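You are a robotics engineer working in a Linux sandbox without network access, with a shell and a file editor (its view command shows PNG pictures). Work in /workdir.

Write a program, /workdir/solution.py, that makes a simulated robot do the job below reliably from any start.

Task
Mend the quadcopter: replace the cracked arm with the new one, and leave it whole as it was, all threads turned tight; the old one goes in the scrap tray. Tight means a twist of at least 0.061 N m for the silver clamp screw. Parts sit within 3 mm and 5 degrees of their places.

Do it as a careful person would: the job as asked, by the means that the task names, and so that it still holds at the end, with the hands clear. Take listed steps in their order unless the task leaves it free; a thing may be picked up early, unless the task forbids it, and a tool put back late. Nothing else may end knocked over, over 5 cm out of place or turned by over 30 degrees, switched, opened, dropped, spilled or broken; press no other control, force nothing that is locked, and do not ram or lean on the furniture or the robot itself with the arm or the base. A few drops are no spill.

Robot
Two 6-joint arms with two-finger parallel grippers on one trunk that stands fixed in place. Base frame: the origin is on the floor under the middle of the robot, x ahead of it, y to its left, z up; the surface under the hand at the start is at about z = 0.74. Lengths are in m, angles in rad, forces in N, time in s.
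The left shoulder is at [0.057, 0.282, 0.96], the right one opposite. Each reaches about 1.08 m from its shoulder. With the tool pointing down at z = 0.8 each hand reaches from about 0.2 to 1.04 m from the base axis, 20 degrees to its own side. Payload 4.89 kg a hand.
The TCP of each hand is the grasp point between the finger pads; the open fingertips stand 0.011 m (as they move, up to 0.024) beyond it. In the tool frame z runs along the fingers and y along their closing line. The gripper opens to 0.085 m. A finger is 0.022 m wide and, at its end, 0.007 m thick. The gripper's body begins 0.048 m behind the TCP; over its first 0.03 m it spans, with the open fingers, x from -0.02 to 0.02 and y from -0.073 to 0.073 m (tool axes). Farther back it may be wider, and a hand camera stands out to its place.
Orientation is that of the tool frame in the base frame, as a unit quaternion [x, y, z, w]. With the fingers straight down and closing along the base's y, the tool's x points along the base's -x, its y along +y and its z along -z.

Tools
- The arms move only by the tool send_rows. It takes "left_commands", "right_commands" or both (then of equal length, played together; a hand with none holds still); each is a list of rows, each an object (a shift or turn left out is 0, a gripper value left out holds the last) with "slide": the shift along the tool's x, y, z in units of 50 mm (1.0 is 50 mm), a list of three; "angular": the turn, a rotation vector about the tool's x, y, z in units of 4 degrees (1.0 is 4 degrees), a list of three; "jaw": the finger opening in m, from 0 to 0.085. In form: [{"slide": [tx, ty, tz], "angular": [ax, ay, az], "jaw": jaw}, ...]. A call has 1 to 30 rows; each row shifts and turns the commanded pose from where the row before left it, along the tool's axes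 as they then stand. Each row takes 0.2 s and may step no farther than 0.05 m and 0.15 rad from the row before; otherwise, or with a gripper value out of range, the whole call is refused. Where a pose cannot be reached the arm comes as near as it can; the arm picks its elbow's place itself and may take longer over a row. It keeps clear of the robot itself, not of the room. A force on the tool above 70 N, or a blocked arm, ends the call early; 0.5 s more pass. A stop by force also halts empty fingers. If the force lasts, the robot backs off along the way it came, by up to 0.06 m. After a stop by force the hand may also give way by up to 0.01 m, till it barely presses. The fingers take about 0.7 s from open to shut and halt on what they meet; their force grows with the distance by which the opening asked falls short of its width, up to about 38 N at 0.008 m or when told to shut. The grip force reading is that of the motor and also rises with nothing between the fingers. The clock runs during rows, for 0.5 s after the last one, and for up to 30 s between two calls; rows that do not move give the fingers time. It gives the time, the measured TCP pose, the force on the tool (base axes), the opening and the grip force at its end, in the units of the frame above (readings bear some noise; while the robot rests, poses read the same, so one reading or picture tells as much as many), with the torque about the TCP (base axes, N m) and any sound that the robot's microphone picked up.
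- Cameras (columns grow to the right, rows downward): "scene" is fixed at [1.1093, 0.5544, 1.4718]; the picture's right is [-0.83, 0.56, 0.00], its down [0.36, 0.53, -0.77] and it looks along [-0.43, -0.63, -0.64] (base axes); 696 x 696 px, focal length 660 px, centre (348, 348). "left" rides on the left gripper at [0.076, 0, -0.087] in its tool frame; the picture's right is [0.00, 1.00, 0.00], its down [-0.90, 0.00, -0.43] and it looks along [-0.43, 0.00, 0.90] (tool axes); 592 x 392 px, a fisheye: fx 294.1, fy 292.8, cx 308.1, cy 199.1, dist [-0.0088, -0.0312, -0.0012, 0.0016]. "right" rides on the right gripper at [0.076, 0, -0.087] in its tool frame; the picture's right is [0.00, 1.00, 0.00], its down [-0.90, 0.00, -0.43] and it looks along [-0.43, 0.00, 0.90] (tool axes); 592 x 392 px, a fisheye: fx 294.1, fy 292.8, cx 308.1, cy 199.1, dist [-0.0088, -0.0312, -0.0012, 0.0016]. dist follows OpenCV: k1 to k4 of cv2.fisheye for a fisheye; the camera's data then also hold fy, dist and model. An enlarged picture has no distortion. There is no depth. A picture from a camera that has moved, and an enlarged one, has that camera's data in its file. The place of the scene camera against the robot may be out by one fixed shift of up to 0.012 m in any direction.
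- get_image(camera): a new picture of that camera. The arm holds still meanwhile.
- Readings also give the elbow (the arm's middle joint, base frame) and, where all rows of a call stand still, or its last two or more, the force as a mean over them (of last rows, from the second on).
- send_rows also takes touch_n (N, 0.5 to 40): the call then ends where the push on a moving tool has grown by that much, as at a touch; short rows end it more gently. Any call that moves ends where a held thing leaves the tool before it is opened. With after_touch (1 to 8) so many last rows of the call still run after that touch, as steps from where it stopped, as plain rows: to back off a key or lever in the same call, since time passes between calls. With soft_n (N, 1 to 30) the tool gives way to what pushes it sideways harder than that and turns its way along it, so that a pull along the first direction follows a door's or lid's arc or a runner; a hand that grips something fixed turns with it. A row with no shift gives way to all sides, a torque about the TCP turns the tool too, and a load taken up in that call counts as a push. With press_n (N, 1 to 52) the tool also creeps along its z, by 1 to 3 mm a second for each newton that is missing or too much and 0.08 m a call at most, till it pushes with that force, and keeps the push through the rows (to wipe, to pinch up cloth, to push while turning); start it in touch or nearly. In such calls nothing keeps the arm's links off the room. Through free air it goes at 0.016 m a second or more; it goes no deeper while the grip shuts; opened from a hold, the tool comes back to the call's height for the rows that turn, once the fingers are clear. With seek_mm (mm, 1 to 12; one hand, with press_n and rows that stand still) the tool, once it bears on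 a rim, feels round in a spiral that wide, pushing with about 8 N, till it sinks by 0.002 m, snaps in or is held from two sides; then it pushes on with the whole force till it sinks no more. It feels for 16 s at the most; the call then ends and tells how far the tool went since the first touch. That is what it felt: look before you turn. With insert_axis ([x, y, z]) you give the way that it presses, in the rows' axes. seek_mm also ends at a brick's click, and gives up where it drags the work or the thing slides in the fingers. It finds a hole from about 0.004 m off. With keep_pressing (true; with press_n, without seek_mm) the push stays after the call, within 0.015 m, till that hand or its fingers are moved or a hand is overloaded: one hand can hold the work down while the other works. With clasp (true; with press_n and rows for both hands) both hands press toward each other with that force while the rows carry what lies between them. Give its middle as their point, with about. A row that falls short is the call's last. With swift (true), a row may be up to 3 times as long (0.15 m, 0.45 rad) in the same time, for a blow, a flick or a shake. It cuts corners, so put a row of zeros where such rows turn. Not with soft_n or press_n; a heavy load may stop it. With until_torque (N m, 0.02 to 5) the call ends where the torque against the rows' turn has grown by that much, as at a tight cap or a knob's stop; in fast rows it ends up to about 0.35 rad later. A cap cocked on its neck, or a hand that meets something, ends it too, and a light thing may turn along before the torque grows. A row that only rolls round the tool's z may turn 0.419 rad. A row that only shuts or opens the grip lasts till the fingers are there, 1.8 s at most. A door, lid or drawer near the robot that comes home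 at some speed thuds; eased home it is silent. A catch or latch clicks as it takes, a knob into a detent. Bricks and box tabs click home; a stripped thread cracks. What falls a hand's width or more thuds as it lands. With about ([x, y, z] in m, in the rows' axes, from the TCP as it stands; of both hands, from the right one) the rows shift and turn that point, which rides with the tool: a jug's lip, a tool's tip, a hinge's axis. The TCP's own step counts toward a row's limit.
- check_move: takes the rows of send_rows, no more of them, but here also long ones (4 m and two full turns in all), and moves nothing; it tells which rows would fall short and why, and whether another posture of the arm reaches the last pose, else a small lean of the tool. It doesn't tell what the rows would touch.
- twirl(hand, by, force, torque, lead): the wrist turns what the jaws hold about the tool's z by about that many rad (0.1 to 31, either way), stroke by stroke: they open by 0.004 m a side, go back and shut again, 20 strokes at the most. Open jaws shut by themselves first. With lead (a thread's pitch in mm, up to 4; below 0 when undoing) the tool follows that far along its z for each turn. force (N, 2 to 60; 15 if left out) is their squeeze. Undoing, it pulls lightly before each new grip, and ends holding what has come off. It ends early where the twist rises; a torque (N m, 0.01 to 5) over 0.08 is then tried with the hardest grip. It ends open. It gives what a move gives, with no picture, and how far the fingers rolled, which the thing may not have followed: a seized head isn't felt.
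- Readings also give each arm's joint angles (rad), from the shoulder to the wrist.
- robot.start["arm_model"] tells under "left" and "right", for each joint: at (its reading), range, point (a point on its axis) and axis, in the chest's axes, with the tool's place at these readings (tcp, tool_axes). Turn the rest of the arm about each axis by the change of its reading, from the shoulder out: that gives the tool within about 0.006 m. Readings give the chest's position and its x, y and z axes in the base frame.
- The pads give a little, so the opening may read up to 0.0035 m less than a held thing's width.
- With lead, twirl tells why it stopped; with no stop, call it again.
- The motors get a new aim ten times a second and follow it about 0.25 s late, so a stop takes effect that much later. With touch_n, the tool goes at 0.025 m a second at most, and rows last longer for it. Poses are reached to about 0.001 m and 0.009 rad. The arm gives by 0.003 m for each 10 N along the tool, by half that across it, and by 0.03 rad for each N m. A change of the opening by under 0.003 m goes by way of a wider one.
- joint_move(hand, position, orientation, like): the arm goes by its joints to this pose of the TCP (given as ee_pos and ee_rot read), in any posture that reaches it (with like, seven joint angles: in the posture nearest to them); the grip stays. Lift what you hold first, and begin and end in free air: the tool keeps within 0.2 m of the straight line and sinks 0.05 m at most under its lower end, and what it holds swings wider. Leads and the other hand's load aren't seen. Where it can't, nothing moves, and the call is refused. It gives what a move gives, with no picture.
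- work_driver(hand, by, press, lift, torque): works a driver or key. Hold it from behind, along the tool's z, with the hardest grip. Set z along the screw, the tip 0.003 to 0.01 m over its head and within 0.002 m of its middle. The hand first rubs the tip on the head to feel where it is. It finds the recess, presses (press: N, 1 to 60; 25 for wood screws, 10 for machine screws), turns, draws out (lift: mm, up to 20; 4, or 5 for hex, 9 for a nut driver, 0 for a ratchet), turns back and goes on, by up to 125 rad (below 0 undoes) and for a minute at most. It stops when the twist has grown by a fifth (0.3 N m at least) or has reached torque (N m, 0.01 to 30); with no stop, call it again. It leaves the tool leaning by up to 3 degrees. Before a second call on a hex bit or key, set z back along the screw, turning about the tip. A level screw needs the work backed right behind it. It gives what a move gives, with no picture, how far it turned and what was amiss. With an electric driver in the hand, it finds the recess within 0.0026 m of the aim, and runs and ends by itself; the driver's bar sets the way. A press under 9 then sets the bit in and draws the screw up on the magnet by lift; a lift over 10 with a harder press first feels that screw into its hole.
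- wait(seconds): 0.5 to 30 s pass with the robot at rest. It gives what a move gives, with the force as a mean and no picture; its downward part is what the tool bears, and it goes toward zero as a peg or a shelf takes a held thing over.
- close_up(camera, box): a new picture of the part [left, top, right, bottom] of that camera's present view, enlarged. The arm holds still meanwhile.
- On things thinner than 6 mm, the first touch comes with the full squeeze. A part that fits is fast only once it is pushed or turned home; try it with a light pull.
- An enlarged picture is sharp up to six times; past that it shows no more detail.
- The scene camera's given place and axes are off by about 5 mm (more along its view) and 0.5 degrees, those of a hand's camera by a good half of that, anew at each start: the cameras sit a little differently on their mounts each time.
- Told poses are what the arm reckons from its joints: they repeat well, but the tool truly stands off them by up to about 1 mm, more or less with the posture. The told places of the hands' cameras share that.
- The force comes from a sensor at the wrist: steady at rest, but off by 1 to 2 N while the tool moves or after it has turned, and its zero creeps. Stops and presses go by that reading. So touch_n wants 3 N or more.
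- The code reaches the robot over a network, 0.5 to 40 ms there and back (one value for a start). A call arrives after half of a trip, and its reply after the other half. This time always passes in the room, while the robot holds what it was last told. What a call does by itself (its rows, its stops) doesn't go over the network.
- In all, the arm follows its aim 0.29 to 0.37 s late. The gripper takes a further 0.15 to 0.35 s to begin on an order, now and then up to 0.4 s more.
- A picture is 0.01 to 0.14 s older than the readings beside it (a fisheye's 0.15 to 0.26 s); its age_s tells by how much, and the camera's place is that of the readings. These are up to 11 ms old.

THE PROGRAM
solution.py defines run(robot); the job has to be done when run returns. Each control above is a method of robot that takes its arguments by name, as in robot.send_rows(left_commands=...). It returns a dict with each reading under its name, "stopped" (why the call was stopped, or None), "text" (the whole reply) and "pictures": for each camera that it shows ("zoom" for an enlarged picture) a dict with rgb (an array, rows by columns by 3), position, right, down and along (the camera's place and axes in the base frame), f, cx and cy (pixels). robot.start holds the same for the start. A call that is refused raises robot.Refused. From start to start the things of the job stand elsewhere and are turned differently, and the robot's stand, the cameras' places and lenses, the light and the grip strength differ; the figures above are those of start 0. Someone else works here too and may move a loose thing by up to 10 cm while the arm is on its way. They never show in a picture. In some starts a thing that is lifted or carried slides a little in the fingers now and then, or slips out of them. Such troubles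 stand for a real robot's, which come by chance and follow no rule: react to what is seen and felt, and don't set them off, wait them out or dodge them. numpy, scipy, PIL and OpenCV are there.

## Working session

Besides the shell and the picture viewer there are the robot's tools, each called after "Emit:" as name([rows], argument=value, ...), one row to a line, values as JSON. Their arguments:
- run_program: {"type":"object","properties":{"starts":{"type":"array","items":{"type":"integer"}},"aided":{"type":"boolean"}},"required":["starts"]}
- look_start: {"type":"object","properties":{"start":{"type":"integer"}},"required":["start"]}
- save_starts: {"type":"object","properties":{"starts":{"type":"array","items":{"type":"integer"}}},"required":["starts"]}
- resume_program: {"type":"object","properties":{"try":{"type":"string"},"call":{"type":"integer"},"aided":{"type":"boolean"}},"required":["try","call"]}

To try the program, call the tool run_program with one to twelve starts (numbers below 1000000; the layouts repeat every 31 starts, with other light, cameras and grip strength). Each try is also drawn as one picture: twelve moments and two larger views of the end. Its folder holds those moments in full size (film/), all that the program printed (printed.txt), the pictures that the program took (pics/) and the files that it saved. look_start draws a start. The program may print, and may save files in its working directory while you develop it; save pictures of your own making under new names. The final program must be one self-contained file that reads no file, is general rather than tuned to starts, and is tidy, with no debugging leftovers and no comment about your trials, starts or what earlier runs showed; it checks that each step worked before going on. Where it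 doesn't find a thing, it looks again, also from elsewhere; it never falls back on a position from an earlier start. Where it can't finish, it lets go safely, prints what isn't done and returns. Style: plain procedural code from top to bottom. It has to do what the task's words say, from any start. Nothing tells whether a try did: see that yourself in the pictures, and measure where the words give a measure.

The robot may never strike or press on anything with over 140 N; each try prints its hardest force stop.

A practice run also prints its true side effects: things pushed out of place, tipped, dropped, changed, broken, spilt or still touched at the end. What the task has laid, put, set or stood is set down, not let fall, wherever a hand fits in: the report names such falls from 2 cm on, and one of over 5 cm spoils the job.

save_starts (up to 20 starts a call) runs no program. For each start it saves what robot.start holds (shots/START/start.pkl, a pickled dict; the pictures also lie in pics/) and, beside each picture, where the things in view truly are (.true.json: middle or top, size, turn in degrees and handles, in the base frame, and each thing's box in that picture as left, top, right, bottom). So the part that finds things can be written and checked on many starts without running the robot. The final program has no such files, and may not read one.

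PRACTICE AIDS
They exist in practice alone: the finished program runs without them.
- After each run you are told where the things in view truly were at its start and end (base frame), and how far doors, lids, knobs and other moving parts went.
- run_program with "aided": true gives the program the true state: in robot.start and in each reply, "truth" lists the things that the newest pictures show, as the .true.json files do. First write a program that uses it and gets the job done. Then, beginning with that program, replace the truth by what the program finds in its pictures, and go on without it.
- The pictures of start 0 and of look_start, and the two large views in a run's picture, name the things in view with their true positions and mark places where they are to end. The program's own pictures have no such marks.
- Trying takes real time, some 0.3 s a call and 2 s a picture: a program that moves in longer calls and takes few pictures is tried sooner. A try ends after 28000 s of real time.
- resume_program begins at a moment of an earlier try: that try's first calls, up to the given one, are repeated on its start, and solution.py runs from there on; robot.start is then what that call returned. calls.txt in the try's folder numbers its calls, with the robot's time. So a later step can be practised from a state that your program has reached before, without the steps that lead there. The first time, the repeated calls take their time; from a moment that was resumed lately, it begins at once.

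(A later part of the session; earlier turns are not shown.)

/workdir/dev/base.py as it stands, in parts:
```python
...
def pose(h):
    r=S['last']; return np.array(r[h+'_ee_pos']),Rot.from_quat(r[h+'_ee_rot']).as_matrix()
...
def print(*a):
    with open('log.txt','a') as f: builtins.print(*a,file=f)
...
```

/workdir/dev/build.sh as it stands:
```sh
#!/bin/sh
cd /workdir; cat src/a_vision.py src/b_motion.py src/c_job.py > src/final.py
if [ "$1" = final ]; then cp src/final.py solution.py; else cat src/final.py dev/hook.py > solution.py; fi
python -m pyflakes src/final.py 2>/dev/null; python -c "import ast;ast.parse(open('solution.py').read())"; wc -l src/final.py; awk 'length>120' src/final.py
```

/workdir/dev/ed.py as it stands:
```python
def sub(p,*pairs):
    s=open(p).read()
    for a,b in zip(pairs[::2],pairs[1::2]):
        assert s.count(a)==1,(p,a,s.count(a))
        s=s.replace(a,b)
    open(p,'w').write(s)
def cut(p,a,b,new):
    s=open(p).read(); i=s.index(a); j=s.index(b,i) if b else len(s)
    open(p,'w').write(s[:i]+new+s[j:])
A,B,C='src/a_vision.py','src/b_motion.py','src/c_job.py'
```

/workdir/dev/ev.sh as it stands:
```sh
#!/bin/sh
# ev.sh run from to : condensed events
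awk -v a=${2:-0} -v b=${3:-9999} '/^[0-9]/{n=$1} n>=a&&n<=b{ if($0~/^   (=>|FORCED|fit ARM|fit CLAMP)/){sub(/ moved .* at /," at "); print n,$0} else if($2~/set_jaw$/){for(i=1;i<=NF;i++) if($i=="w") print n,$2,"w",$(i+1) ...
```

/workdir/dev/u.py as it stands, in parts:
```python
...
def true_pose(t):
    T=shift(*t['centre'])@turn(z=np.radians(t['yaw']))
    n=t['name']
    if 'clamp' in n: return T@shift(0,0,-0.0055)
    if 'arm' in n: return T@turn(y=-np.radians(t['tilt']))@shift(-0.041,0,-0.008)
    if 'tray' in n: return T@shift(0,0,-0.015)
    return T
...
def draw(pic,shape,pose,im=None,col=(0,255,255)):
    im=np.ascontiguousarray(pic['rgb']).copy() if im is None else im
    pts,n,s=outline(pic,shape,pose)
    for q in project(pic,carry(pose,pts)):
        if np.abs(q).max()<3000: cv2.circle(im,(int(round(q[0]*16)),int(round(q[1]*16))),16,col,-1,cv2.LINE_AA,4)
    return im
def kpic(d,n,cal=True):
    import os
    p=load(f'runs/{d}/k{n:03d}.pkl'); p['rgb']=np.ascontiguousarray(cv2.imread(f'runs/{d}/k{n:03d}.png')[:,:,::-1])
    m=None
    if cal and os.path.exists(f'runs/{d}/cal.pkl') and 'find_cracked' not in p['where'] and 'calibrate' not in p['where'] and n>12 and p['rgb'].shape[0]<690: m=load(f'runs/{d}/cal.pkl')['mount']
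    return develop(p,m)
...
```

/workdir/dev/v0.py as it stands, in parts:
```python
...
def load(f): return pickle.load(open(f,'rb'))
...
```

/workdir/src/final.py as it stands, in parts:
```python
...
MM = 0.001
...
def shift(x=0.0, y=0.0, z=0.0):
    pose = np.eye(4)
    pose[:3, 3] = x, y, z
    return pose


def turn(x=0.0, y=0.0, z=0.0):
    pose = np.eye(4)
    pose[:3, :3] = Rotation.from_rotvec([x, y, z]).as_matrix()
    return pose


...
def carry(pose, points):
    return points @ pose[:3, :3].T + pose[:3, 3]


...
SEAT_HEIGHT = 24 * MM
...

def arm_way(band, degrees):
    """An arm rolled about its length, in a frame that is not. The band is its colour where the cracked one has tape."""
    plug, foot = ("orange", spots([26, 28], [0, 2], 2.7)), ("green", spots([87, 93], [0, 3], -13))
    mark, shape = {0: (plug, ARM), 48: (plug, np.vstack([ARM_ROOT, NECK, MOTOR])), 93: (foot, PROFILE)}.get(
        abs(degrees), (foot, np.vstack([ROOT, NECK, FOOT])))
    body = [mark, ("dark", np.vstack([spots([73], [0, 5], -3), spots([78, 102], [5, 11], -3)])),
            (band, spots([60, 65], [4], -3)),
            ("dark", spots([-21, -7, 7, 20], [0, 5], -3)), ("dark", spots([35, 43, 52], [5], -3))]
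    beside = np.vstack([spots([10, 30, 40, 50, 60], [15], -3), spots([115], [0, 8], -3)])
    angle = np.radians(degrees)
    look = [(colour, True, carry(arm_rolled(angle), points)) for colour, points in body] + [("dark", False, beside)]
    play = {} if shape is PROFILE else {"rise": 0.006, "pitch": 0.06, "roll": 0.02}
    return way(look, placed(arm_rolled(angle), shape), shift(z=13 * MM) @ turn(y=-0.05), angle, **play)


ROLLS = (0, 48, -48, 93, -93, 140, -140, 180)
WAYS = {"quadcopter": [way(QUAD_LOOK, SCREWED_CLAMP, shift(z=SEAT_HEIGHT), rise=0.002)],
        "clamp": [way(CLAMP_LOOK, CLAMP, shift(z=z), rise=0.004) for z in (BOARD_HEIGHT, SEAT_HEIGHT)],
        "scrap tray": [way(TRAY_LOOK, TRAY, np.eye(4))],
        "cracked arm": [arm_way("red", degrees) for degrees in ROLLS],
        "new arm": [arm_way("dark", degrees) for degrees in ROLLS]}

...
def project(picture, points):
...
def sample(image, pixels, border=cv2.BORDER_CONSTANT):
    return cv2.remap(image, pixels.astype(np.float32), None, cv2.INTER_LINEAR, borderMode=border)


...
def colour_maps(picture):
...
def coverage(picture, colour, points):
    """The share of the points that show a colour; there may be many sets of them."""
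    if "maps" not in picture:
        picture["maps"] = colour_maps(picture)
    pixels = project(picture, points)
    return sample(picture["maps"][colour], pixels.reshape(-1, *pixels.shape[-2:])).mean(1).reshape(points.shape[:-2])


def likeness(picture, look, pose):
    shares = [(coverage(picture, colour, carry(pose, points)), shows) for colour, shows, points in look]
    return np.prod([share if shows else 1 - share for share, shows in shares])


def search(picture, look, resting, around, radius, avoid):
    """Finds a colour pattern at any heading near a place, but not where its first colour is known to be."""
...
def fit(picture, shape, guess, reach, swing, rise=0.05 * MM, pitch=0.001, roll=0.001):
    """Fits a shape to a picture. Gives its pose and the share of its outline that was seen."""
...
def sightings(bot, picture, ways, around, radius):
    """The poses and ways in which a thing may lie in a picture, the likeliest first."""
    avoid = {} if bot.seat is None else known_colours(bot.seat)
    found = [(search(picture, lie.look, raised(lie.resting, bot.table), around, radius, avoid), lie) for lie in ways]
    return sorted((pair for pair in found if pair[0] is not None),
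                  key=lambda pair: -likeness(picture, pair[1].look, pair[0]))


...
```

```bash
cd /workdir; grep -n "PIC\|FORCED\|search cracked" runs/016_start27/log.txt | awk -F: '{print $2}' | awk '/^[0-9]/{n=$1} n>=80 && n<=135' | cut -c1-230 | sed 's/new\[[^]]*\][^ ]*//; s/red\[[^]]*\][^ ]*//; s/qua\[[^]]*\][^ ]*//' | head -50
```

```text
80 find_tray/locate/zoom PIC left TRUTH   sil[908 195 759]/47/0 sil[882 195 759]/56/0 cra[854 125 772]/180/0 scr[818 -162 755]/-135/0 lon[963 125 778]/-135/0
82 check_seat/measure/zoom PIC left TRUTH   sil[908 195 759]/47/0 sil[882 195 759]/56/0 cra[854 125 772]/180/0 lon[963 125 778]/-135/0 scr[818 -162 755]/-135/0
   FORCED DROP scrap_cracked_arm [53 0 55]
98 locate/survey/snap PIC left TRUTH   sil[908 195 759]/47/0 sil[882 195 759]/56/0 cra[854 131 780]/177/18 scr[818 -162 755]/-135/0
99 find_tray/locate/zoom PIC left TRUTH   sil[908 195 759]/47/0 sil[882 195 759]/56/0 cra[854 131 780]/177/18 scr[818 -162 755]/-135/0
101 locate/survey/snap PIC left TRUTH   sil[882 195 759]/56/0 cra[854 131 780]/177/18 lon[964 125 778]/-135/0 scr[818 -162 755]/-135/0
   search cracked arm0 [899 123 753] yaw 176 like 0.45
   search cracked arm48 [899 120 753] yaw 176 like 0.46
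   search cracked arm-48 [899 127 753] yaw 180 like 0.48
102 scrap_cracked_arm/locate/zoom PIC left TRUTH   sil[908 195 759]/47/0 sil[882 195 759]/56/0 cra[854 131 780]/177/18 lon[964 125 778]/-135/0 scr[818 -162 755]/-135/0
103 scrap_cracked_arm/locate/zoom PIC left TRUTH   sil[908 195 759]/47/0 sil[882 195 759]/56/0 cra[854 131 780]/177/18 lon[964 125 778]/-135/0 scr[818 -162 755]/-135/0
104 scrap_cracked_arm/locate/zoom PIC left TRUTH   sil[908 195 759]/47/0 sil[882 195 759]/56/0 cra[854 131 780]/177/18 lon[964 125 778]/-135/0 scr[818 -162 755]/-135/0
105 scrap_cracked_arm/locate/likely_places PIC scene TRUTH   sil[908 195 759]/47/0 sil[882 195 759]/56/0 cra[854 131 780]/177/18 lon[964 125 778]/-135/0 scr[818 -162 755]/-135/0
   search cracked arm0 [917 128 753] yaw 172 like 0.30
   search cracked arm48 [916 128 753] yaw 172 like 0.30
107 locate/survey/snap PIC left TRUTH   sil[908 195 759]/47/0 sil[882 195 759]/56/0 cra[854 131 780]/177/18 lon[964 125 778]/-135/0 scr[818 -162 755]/-135/0
   search cracked arm0 [897 120 753] yaw 176 like 0.34
   search cracked arm48 [897 118 753] yaw 176 like 0.37
   search cracked arm-48 [897 121 753] yaw 172 like 0.35
108 scrap_cracked_arm/locate/zoom PIC left TRUTH   sil[908 195 759]/47/0 sil[882 195 759]/56/0 cra[854 131 780]/177/18 lon[964 125 778]/-135/0 scr[818 -162 755]/-135/0
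109 scrap_cracked_arm/locate/zoom PIC left TRUTH   sil[908 195 759]/47/0 sil[882 195 759]/56/0 cra[854 131 780]/177/18 lon[964 125 778]/-135/0 scr[818 -162 755]/-135/0
110 scrap_cracked_arm/locate/zoom PIC left TRUTH   sil[908 195 759]/47/0 sil[882 195 759]/56/0 cra[854 131 780]/177/18 lon[964 125 778]/-135/0 scr[818 -162 755]/-135/0
112 locate/survey/snap PIC left TRUTH   sil[908 195 759]/47/0 sil[882 195 759]/56/0 cra[854 131 780]/177/18
114 locate/survey/snap PIC left TRUTH   sil[908 195 759]/47/0 sil[882 195 759]/56/0 cra[854 131 780]/177/18
116 locate/survey/snap PIC left TRUTH   sil[908 195 759]/47/0 sil[882 195 759]/56/0 cra[854 131 780]/177/18 scr[818 -162 755]/-135/0 lon[964 125 778]/-135/0
117 scrap_cracked_arm/locate/likely_places PIC scene TRUTH   sil[908 195 759]/47/0 sil[882 195 759]/56/0 cra[854 131 780]/177/18 scr[818 -162 755]/-135/0 lon[964 125 778]/-135/0
   search cracked arm0 [917 128 753] yaw 172 like 0.32
   search cracked arm48 [916 128 753] yaw 172 like 0.31
119 locate/survey/snap PIC left TRUTH   sil[908 195 759]/47/0 sil[882 195 759]/56/0 cra[854 131 780]/177/18 lon[964 125 778]/-135/0 scr[818 -162 755]/-135/0
   search cracked arm0 [897 122 753] yaw 176 like 0.26
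   search cracked arm48 [897 122 753] yaw 172 like 0.34
   search cracked arm-48 [897 127 753] yaw 180 like 0.24
120 scrap_cracked_arm/locate/zoom PIC left TRUTH   sil[908 195 759]/47/0 sil[882 195 759]/56/0 cra[854 131 780]/177/18 lon[964 125 778]/-135/0 scr[818 -162 755]/-135/0
121 scrap_cracked_arm/locate/zoom PIC left TRUTH   sil[908 195 759]/47/0 sil[882 195 759]/56/0 cra[854 131 780]/177/18 lon[964 125 778]/-135/0 scr[818 -162 755]/-135/0
122 scrap_cracked_arm/locate/zoom PIC left TRUTH   sil[908 195 759]/47/0 sil[882 195 759]/56/0 cra[854 131 780]/177/18 lon[964 125 778]/-135/0 scr[818 -162 755]/-135/0
124 locate/survey/snap PIC left TRUTH   sil[908 195 759]/47/0 sil[882 195 759]/56/0 cra[854 131 780]/177/18
126 locate/survey/snap PIC left TRUTH   sil[908 195 759]/47/0 sil[882 195 759]/56/0 cra[854 131 780]/177/18 scr[818 -162 755]/-135/0
127 scrap_cracked_arm/locate/likely_places PIC scene TRUTH   sil[908 195 759]/47/0 sil[882 195 759]/56/0 cra[854 131 780]/177/18 scr[818 -162 755]/-135/0
   search cracked arm0 [917 128 753] yaw 172 like 0.30
   search cracked arm48 [916 128 753] yaw 172 like 0.30
129 locate/survey/snap PIC left TRUTH   sil[908 195 759]/47/0 sil[882 195 759]/56/0 cra[854 131 780]/177/18 lon[964 125 778]/-135/0 scr[818 -162 755]/-135/0
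   search cracked arm0 [897 122 753] yaw 176 like 0.37
   search cracked arm48 [897 120 753] yaw 176 like 0.46
   search cracked arm-48 [897 127 753] yaw 180 like 0.30
130 scrap_cracked_arm/locate/zoom PIC left TRUTH   sil[908 195 759]/47/0 sil[882 195 759]/56/0 cra[854 131 780]/177/18 lon[964 125 778]/-135/0 scr[818 -162 755]/-135/0
131 scrap_cracked_arm/locate/zoom PIC left TRUTH   sil[908 195 759]/47/0 sil[882 195 759]/56/0 cra[854 131 780]/177/18 lon[964 125 778]/-135/0 scr[818 -162 755]/-135/0
132 scrap_cracked_arm/locate/zoom PIC left TRUTH   sil[908 195 759]/47/0 sil[882 195 759]/56/0 cra[854 131 780]/177/18 lon[964 125 778]/-135/0 scr[818 -162 755]/-135/0
134 locate/survey/snap PIC left TRUTH   sil[908 195 759]/47/0 sil[882 195 759]/56/0 cra[854 131 780]/177/18 scr[818 -162 755]/-135/0 lon[964 125 778]/-135/0
   search cracked arm0 [901 126 753] yaw 176 like 0.55
   search cracked arm48 [901 124 753] yaw 176 like 0.64
```

```bash
cd /workdir; python - <<'E'
import sys; sys.path.insert(0,'dev')
from ed import *
sub(A,'''def arm_way(band, degrees):''','''def arm_way(band, degrees, height=13 * MM, slope=-0.05):''',
'''shift(z=13 * MM) @ turn(y=-0.05), angle, **play)''','''shift(z=height) @ turn(y=slope), angle, **play)''',
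'''ROLLS = (0, 48, -48, 93, -93, 140, -140, 180)
''','''def arm_ways(band):
    """An arm on the table, any side up, or with its root propped on something."""
    return [arm_way(band, degrees) for degrees in (0, 48, -48, 93, -93, 140, -140, 180)] + [arm_way(band, 0, 0.036, 0.2)]


''',
'''[arm_way("red", degrees) for degrees in ROLLS]''','arm_ways("red")','''[arm_way("dark", degrees) for degrees in ROLLS]''','arm_ways("dark")')
E
dev/build.sh; cat > dev/t_loc.py <<'E'
from u import *
import final as F
def emu(d,s,zs,name,show=True):
    cal=load(f'runs/{d}/cal.pkl'); bot=SimpleNamespace(seat=cal['seat'],table=cal['seat'][2,3]-SEAT_HEIGHT)
    lens=kpic(d,s); t=[t for t in lens['truth'] if t['name']==name][0]; T=true_pose(t)
    seen=F.sightings(bot,lens,F.WAYS[name],T[:3,3],0.15); ims=[]
    for guess,lie in seen[:4]:
        pic=kpic(d,zs); pose,share=fit(pic,lie.shape,guess,0.012,0.15,**lie.play)
        c=carry(pose,np.array([0.041,0,0.008]))
        print(d,s,round(np.degrees(lie.angle)),round(lie.resting[2,3]*1e3),'like',round(likeness(lens,lie.look,guess),2),'share',round(share,2),'score',round(share*likeness(lens,lie.look,pose),2),'centre err',(c-t['centre'])*1e3,'z',round(pose[2,3]*1e3),'pitch',round(np.degrees(-np.arcsin(pose[2,0]))),t['tilt'])
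        ims.append(draw(pic,lie.shape,pose))
    return ims
if __name__=='__main__':
    ims=emu('016_start27',101,102,'cracked arm')+emu('016_start27',107,108,'cracked arm')
    cv2.imwrite('dev/t.png',np.vstack([np.hstack([cv2.resize(i,(400,400)) for i in ims[k:k+4]]) for k in (0,4)])[:,:,::-1])
E
python dev/t_loc.py
```

```text
1109 src/final.py
    return [arm_way(band, degrees) for degrees in (0, 48, -48, 93, -93, 140, -140, 180)] + [arm_way(band, 0, 0.036, 0.2)]
016_start27 101 0 36 like 0.58 share 0.46 score 0.26 centre err [-1.03 -3.41  2.19] z 780 pitch 7 18
016_start27 101 48 13 like 0.5 share 0.28 score 0.07 centre err [  8.83  -6.65 -23.22] z 747 pitch -2 18
016_start27 101 -48 13 like 0.48 share 0.31 score 0.08 centre err [  7.08  -2.76 -18.31] z 754 pitch 0 18
016_start27 101 0 13 like 0.44 share 0.39 score 0.15 centre err [  5.13  -5.68 -12.88] z 757 pitch -3 18
016_start27 107 0 36 like 0.44 share 0.46 score 0.14 centre err [-0.45 -4.36 -0.71] z 777 pitch 8 18
016_start27 107 48 13 like 0.39 share 0.34 score 0.1 centre err [  5.06  -6.76 -15.62] z 754 pitch -3 18
016_start27 107 -48 13 like 0.35 share 0.28 score 0.04 centre err [  5.66  -3.38 -18.63] z 751 pitch -4 18
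016_start27 107 0 13 like 0.34 share 0.36 score 0.07 centre err [  4.93  -5.6  -17.93] z 752 pitch -3 18
```

View /workdir/dev/t.png

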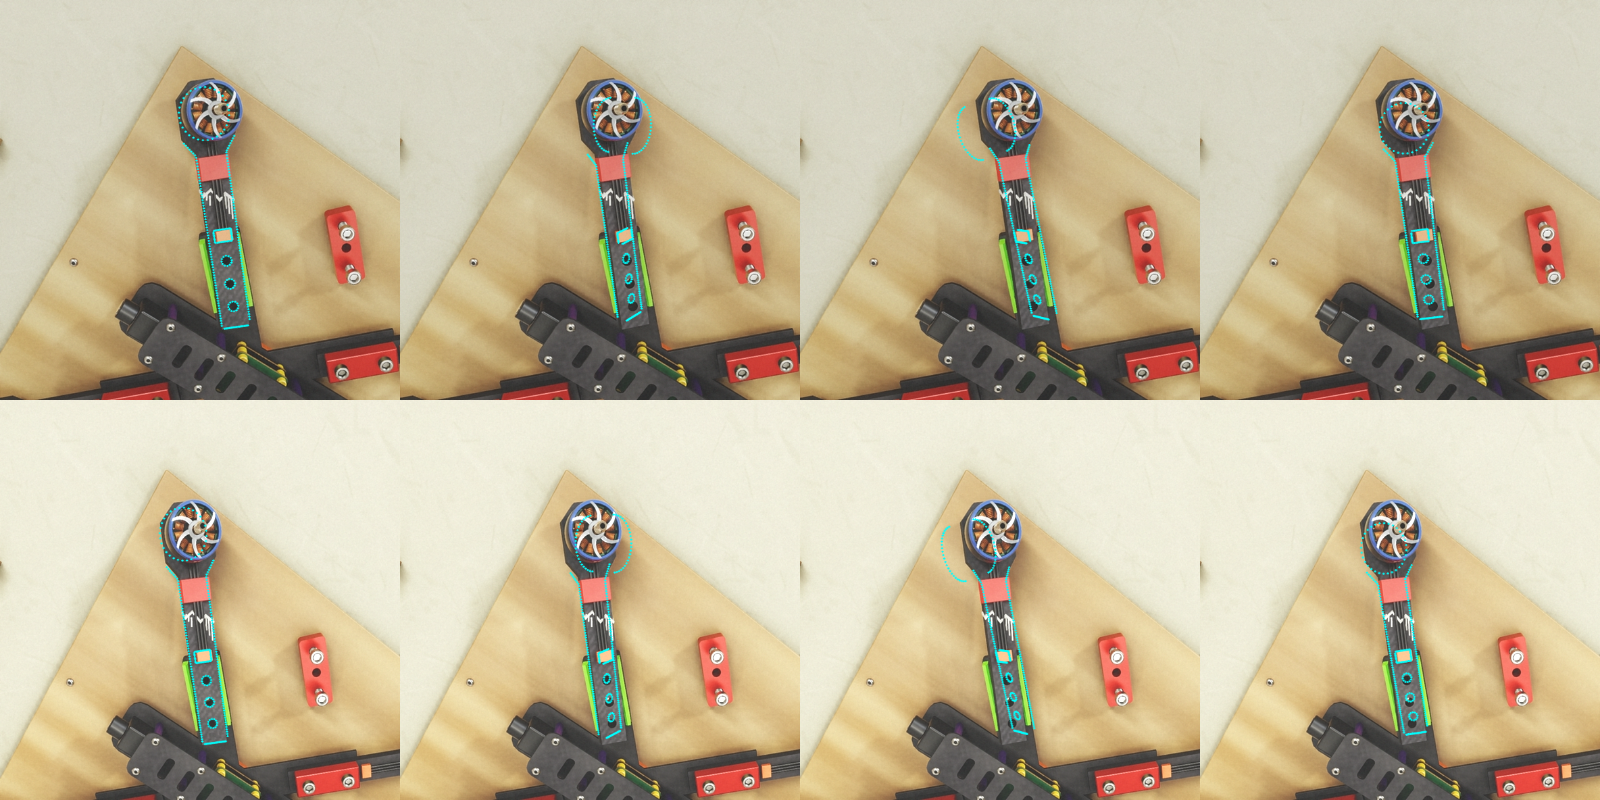

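```bash
cd /workdir; python - <<'E'
import sys; sys.path.insert(0,'dev')
from ed import *
cut(A,'def arm_ways(band):','WAYS = {','''def arm_ways(band):
    """An arm on the table with any side up, or with its root propped on the seat."""
    rolled = [arm_way(band, degrees) for degrees in (0, 48, -48, 93, -93, 140, -140, 180)]
    return rolled + [arm_way(band, 0, 34 * MM, 0.12)]


''')
E
dev/build.sh; cat > dev/t_loc2.py <<'E'
from u import *
import final as F
from multiprocessing import Pool
def one(d):
    out=[];d=d[5:]
    try: cal=load(f'runs/{d}/cal.pkl')
    except: return out
    bot=SimpleNamespace(seat=cal['seat'],table=cal['seat'][2,3]-SEAT_HEIGHT)
    W={int(f[-7:-4]):load(f)['where'] for f in glob.glob(f'runs/{d}/k*.pkl')}; lastc=None
    for s in sorted(W):
        if 'survey' in W[s] and s+1 in W and W[s+1].split('/')[0] in('scrap_cracked_arm','fit_new_arm'):
            name='new arm' if 'new' in W[s+1] else 'cracked arm'
            lens=kpic(d,s); t=[t for t in lens['truth'] if t['name']==name]
            if not t or t[0]['centre']==lastc: continue
            t=t[0]; lastc=t['centre']; pic=kpic(d,s+1); res=[]
            for guess,lie in F.sightings(bot,lens,F.WAYS[name],t['centre'],0.1)[:3]:
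                pose,share=fit(pic,lie.shape,guess,0.012,0.15,**lie.play)
                res.append((round(share*likeness(lens,lie.look,pose),2),round(np.degrees(lie.angle)),round(lie.resting[2,3]*1e3),round(pose[2,3]*1e3)))
            res=[tuple(float(x) for x in r) for r in sorted(res,reverse=True)]
            out.append((d,s,name,t['centre'][2],t['tilt'],res))
    return out
if __name__=='__main__':
    n=0
    for o in Pool(2).imap(one,sorted(glob.glob('runs/016_*'))):
        for r in o:
            n+=1
            if any(x[2]>20 for x in r[-1]) or not r[-1] or r[-1][0][0]<0.2: print(*r)
    print(n)
E
time python dev/t_loc2.py | sed 's/\.0,/,/g; s/\.0)/)/g'
```

```text
1110 src/final.py
016_start12 127 cracked arm 0.771 31 [(0.3, 0, 34, 781), (0.17, 0, 13, 754), (0.15, -48, 13, 752)]
016_start18 108 cracked arm 0.769 3 [(0.42, 0, 34, 768), (0.08, 48, 13, 753), (0.05, -48, 13, 752)]
016_start18 187 new arm 0.761 6 [(0.81, 0, 13, 750), (0.56, 0, 34, 760), (0.36, 48, 13, 761)]
016_start23 146 new arm 0.761 6 [(0.68, 0, 13, 751), (0.53, 0, 34, 761), (0.36, 48, 13, 751)]
016_start23 178 new arm 0.772 0 [(0.68, 0, 13, 763), (0.66, 0, 34, 772), (0.29, -48, 13, 758)]
016_start24 100 cracked arm 0.76 92 [(0.16, -93, 13, 752), (0.04, -48, 13, 745), (0.02, -140, 13, 753)]
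016_start24 188 new arm 0.752 92 [(0.19, -93, 13, 752), (0, -48, 13, 750), (0, -140, 13, 755)]
016_start24 209 new arm 0.761 6 []
016_start27 101 cracked arm 0.78 18 [(0.25, 0, 34, 781), (0.08, -48, 13, 752), (0.07, 48, 13, 748)]
016_start27 166 cracked arm 0.779 19 [(0.17, 0, 34, 782), (0.13, 48, 13, 756), (0.1, 0, 13, 754)]
016_start27 238 cracked arm 0.761 68 [(0.01, 93, 13, 753), (0, 48, 13, 758)]
016_start28 165 new arm 0.772 0 [(0.52, 0, 13, 765), (0.48, 0, 34, 773), (0.24, 48, 13, 767)]
016_start29 189 new arm 0.761 6 [(0.61, 0, 13, 749), (0.5, 0, 34, 758), (0.29, -48, 13, 750)]
016_start30 103 cracked arm 0.776 18 [(0.27, 0, 34, 777), (0.18, 48, 13, 758), (0.05, -48, 13, 753)]
016_start30 223 new arm 0.759 50 [(0.75, 48, 13, 753), (0.3, 0, 13, 744), (0.22, 0, 34, 758)]
016_start8 216 new arm 0.761 6 [(0.2, 0, 34, 772), (0.11, 48, 13, 752), (0.09, -48, 13, 747)]
60
real	0m30.894s
user	0m55.302s
sys	0m0.887s
```

```bash
cd /workdir; cat > dev/t3.py <<'E'
from t_loc import *
a=emu('016_start8',216,217,'new arm'); b=emu('016_start24',209,210,'new arm')
ims=[a[0],kpic('016_start8',216)['rgb'][:,100:492],kpic('016_start24',210)['rgb'],kpic('016_start24',209)['rgb'][:,100:492]]
cv2.imwrite('dev/t.png',np.hstack([cv2.resize(i,(400,400)) for i in ims])[:,:,::-1])
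E
python dev/t3.py; dev/ev.sh 016_start8 205 225; echo; dev/ev.sh 016_start24 205 215
```

```text
016_start8 216 0 34 like 0.41 share 0.62 score 0.21 centre err [-4.92  0.91 14.91] z 774 pitch 8 6
016_start8 216 0 13 like 0.4 share 0.7 score 0.24 centre err [-1.88  0.15  1.09] z 750 pitch -6 6
016_start8 216 -48 13 like 0.39 share 0.4 score 0.1 centre err [-2.83 -4.41 -3.29] z 747 pitch -4 6
016_start8 216 48 13 like 0.37 share 0.3 score 0.09 centre err [-27.13   9.12   0.33] z 753 pitch -1 6
206 => lifts_freely True 
207 => pick_arm [-44.0 -1.4 -13.1] [-0.1 -0.0 -0.1] 
209 FORCED DROP fit_new_arm [199 -1 54]
217 fit ARM-48 share 0.40 at [546.4 80.3 747.1] ERR [-1.3 -2.7 -1.6] [0.2 1.5 -3.7]
217 fit ARM-48 share 0.35 at [596.3 60.8 753.0] ERR [52.5 -0.2 -1.3] [-4.4 0.2 -179.8]
218 fit ARM share 0.69 at [546.6 82.3 749.8] ERR [-1.6 -0.7 1.3] [0.0 -0.3 0.1]
218 fit ARM share 0.48 at [594.4 61.0 759.2] ERR [51.4 -0.8 5.1] [-4.4 -0.1 -179.7]
219 fit ARM48 share 0.36 at [594.7 57.0 755.2] ERR [52.8 -4.3 0.9] [5.6 0.9 179.3]
219 fit ARM48 share 0.36 at [546.8 82.7 752.9] ERR [-1.3 -0.3 4.3] [0.0 10.0 0.5]
221 fit ARM share 0.72 at [548.0 81.7 748.9] ERR [-0.2 -0.7 0.1] [-0.2 -0.3 0.1]
224 fit ARM share 0.74 at [548.6 81.3 747.9] ERR [0.3 -0.8 -0.9] [-0.2 -0.0 0.1]

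210 fit ARM-48 share 0.41 at [772.8 -194.3 757.6] ERR [42.1 -11.6 -7.1] [131.8 3.2 121.0]
210 fit ARM-48 share 0.37 at [732.8 -232.8 752.5] ERR [38.9 -9.6 48.6] [-2.1 95.7 -2.4]
211 fit ARM48 share 0.21 at [946.3 -232.3 751.2] ERR [32.4 -162.9 -100.0] [-33.4 85.9 -31.4]
211 fit ARM48 share 0.21 at [998.5 -224.2 757.1] ERR [36.9 -194.8 -142.2] [100.5 43.5 105.5]
212 fit ARM share 0.21 at [996.3 -219.6 748.8] ERR [28.5 -190.1 -143.7] [113.4 30.9 104.5]
212 fit ARM share 0.24 at [944.3 -228.7 756.6] ERR [37.8 -158.9 -101.3] [-24.6 94.5 -26.1]
```

View /workdir/dev/t.png

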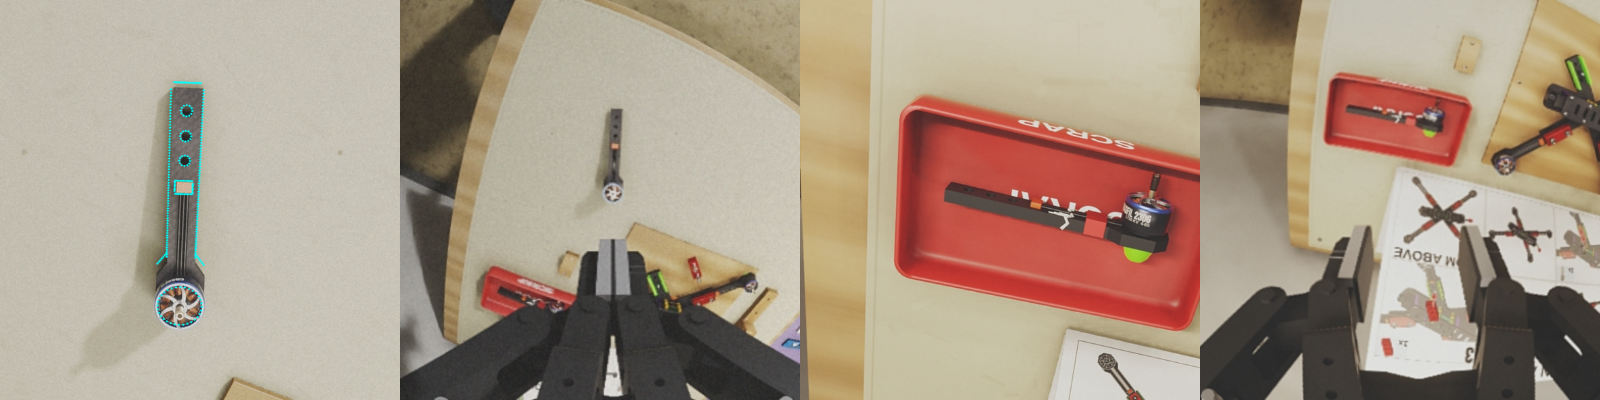

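```bash
cd /workdir; awk '/^[0-9]/{n=$1} n>=205 && n<=222' runs/016_start24/log.txt | sed 's/TRUTH.*new/new/; s/ red\[.*//; s/ F \[.*//; s/moved.* at/at/' | cut -c1-130
```

```text
205 stand_arm_up/release/rise t 393.5 p [659.9 18.5 844.0]
206 locate/survey/travel t 397.0 p [660.0 18.8 1070.3]
207 locate/survey/snap PIC left new[621 50 761]/-22/6
   search new arm48 [789 -180 752] yaw -32 like 0.24
   search new arm-48 [786 -189 752] yaw -140 like 0.28
208 locate/survey/travel t 400.2 p [732.4 -155.3 1062.3]
209 locate/survey/snap PIC left new[621 50 761]/-22/6
   search new arm-48 [776 -193 752] yaw -136 like 0.19
210 fit_new_arm/locate/zoom PIC left new[621 50 761]/-22/6
   fit ARM-48 share 0.41 at [772.8 -194.3 757.6] ERR [42.1 -11.6 -7.1] [131.8 3.2 121.0]
   fit ARM-48 share 0.37 at [732.8 -232.8 752.5] ERR [38.9 -9.6 48.6] [-2.1 95.7 -2.4]
211 fit_new_arm/locate/zoom PIC left new[621 50 761]/-22/6
   fit ARM48 share 0.21 at [946.3 -232.3 751.2] ERR [32.4 -162.9 -100.0] [-33.4 85.9 -31.4]
   fit ARM48 share 0.21 at [998.5 -224.2 757.1] ERR [36.9 -194.8 -142.2] [100.5 43.5 105.5]
212 fit_new_arm/locate/zoom PIC left new[621 50 761]/-22/6
   fit ARM share 0.21 at [996.3 -219.6 748.8] ERR [28.5 -190.1 -143.7] [113.4 30.9 104.5]
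   fit ARM share 0.24 at [944.3 -228.7 756.6] ERR [37.8 -158.9 -101.3] [-24.6 94.5 -26.1]
213 fit_new_arm/locate/likely_places PIC scene new[621 50 761]/-22/6
   search new arm0 [583 77 752] yaw -24 like 0.24
   search new arm48 [583 81 752] yaw -24 like 0.51
   search new arm-48 [634 55 752] yaw 152 like 0.20
214 locate/survey/travel t 407.7 p [582.4 80.4 1069.3]
215 locate/survey/snap PIC left new[621 50 761]/-22/6
   search new arm48 [584 68 752] yaw -24 like 0.16
   search new arm-48 [813 -237 752] yaw 108 like 0.26
216 locate/survey/travel t 410.9 p [738.6 -187.2 1055.8]
217 locate/survey/snap PIC left new[621 50 761]/-22/6
   search new arm-48 [776 -196 752] yaw -136 like 0.21
218 fit_new_arm/locate/zoom PIC left new[621 50 761]/-22/6
   fit ARM-48 share 0.27 at [774.5 -194.1 755.3] ERR [39.7 -12.7 -8.2] [133.0 2.9 121.0]
   fit ARM-48 share 0.38 at [733.5 -233.8 753.8] ERR [40.2 -10.8 48.7] [-2.4 96.0 -2.1]
219 fit_new_arm/locate/zoom PIC left new[621 50 761]/-22/6
   fit ARM48 share 0.38 at [738.6 -233.8 747.3] ERR [33.6 -14.5 45.5] [1.4 88.2 -0.6]
   fit ARM48 share 0.32 at [792.7 -174.8 754.7] ERR [38.2 -12.4 -34.7] [124.8 -0.8 129.7]
220 fit_new_arm/locate/zoom PIC left new[621 50 761]/-22/6
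   fit ARM-93 share 0.48 at [736.7 -234.1 752.0] ERR [38.3 -13.3 46.8] [-0.2 89.1 -0.4]
   fit ARM-93 share 0.12 at [883.4 -127.0 760.9] ERR [41.0 -44.5 -132.4] [123.2 6.4 125.0]
221 locate/survey/travel t 417.0 p [498.8 249.7 1068.5]
222 locate/survey/snap PIC left new[621 50 761]/-22/6
   search new arm0 [579 71 752] yaw -24 like 0.23
   search new arm48 [587 71 752] yaw -24 like 0.26
   search new arm-48 [582 69 752] yaw -24 like 0.24
```

```bash
cd /workdir; cat > dev/t_or.py <<'E'
from u import *
import final as F
rows=[]
for d in sorted(glob.glob('runs/01[46]_*')):
    d=d[5:]; lastc=None
    for f in sorted(glob.glob(f'runs/{d}/k*.pkl')):
        p=load(f)
        if 'survey' not in p['where'] or p['id']<20: continue
        t=[t for t in p['truth'] if t['name']=='new arm' and t['tilt']<8]
        if not t or t[0]['centre']==lastc: continue
        t=t[0]; lens=kpic(d,p['id']); T=true_pose(t)
        px=project(lens,T[:3,3])
        if not(150<px[0]<450 and 60<px[1]<210): continue
        lastc=t['centre']; look=F.WAYS['new arm'][0].look
        g=F.search(lens,look,shift(z=0.74)@F.WAYS['new arm'][0].resting,T[:3,3],0.06,{})
        best=max((shift(x*1e-3,y*1e-3)@T for x in range(-3,4) for y in range(-3,4)),key=lambda P:likeness(lens,look,P))
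        c=sample(lens['smooth'],project(lens,carry(best,look[0][2]))[None]).mean((0,1))
        rows.append((0 if g is None else likeness(lens,look,g),d,p['id'],np.array([coverage(lens,cc,carry(best,pts)) for cc,_,pts in look]),c.round()))
for r in sorted(rows,key=lambda r:r[0])[:22]: print(round(float(r[0]),2),*r[1:])
print(len(rows),np.median([r[0] for r in rows]))
E
python dev/t_or.py
```

```text
0.1 016_start24 215 [0.59 0.67 0.87 0.4  0.79 0.  ] [203. 156. 122.]
0.21 014_start8 233 [0.47 0.7  0.95 0.87 0.85 0.04] [211. 167. 135.]
0.22 014_start8 556 [0.42 0.78 0.97 0.86 0.9  0.02] [195. 155. 126.]
0.25 016_start24 100 [0.55 0.78 1.   0.77 0.97 0.02] [177. 137. 106.]
0.29 014_start8 290 [0.68 0.72 0.98 0.85 0.87 0.03] [142. 104.  84.]
0.31 016_start26 102 [0.47 0.92 1.   0.92 1.   0.28] [201. 159. 126.]
0.37 014_start7 189 [0.65 0.72 1.   0.88 1.   0.  ] [230. 176. 131.]
0.38 014_start10 224 [0.56 0.74 1.   1.   1.   0.  ] [201. 155. 115.]
0.41 014_start10 202 [0.7  0.71 1.   0.93 0.98 0.  ] [200. 151. 119.]
0.52 016_start8 176 [0.77 0.75 1.   0.95 1.   0.05] [178. 131.  97.]
0.52 014_start8 206 [0.81 0.76 1.   0.98 1.   0.08] [195. 143. 100.]
0.52 014_start10 290 [0.71 0.79 1.   0.98 1.   0.  ] [195. 146. 115.]
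0.58 014_start6 382 [0.96 0.72 1.   1.   1.   0.02] [200. 141. 102.]
0.59 016_start6 207 [0.79 0.8  1.   1.   1.   0.01] [204. 150. 105.]
0.61 014_start21 210 [0.79 0.83 1.   0.99 1.   0.  ] [216. 159. 112.]
0.61 014_start8 422 [0.9  0.78 1.   1.   1.   0.08] [204. 146.  99.]
0.63 014_start6 285 [0.97 0.79 1.   0.97 1.   0.03] [184. 128.  93.]
0.63 014_start6 442 [0.94 0.8  1.   0.99 1.   0.02] [192. 136.  95.]
0.64 016_start8 214 [0.82 0.8  1.   1.   1.   0.04] [189. 137.  95.]
0.64 016_start27 101 [0.82 0.8  1.   0.99 1.   0.  ] [217. 158. 108.]
0.65 016_start30 196 [0.81 0.84 1.   0.99 1.   0.  ] [190. 138.  92.]
0.65 014_start6 260 [0.86 0.78 1.   0.99 1.   0.01] [209. 151. 106.]
82 0.7066456
```

```bash
cd /workdir; cat > dev/t3.py <<'E'
from u import *
ims=[]
for d,n in (('016_start24',215),('016_start24',207),('014_start8',233),('016_start24',100)):
    p=kpic(d,n); t=[t for t in p['truth'] if t['name']=='new arm'][0]; x,y=project(p,np.array(t['centre'])).astype(int); m=colour_maps(p)
    y=max(y,65); cr=lambda a:cv2.resize(a[y-65:y+65,x-45:x+45],None,fx=3,fy=3,interpolation=cv2.INTER_NEAREST)
    ims.append(np.vstack([cr(p['rgb']),cr((np.dstack([m['orange'],m['green'],m['dark']])*255).astype(np.uint8))])); print(np.percentile(p['smooth'][...,0],80))
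cv2.imwrite('dev/t.png',np.hstack(ims)[:,:,::-1])
E
python dev/t3.py
```

```text
200.87125
202.83347
200.59322
183.58295
```

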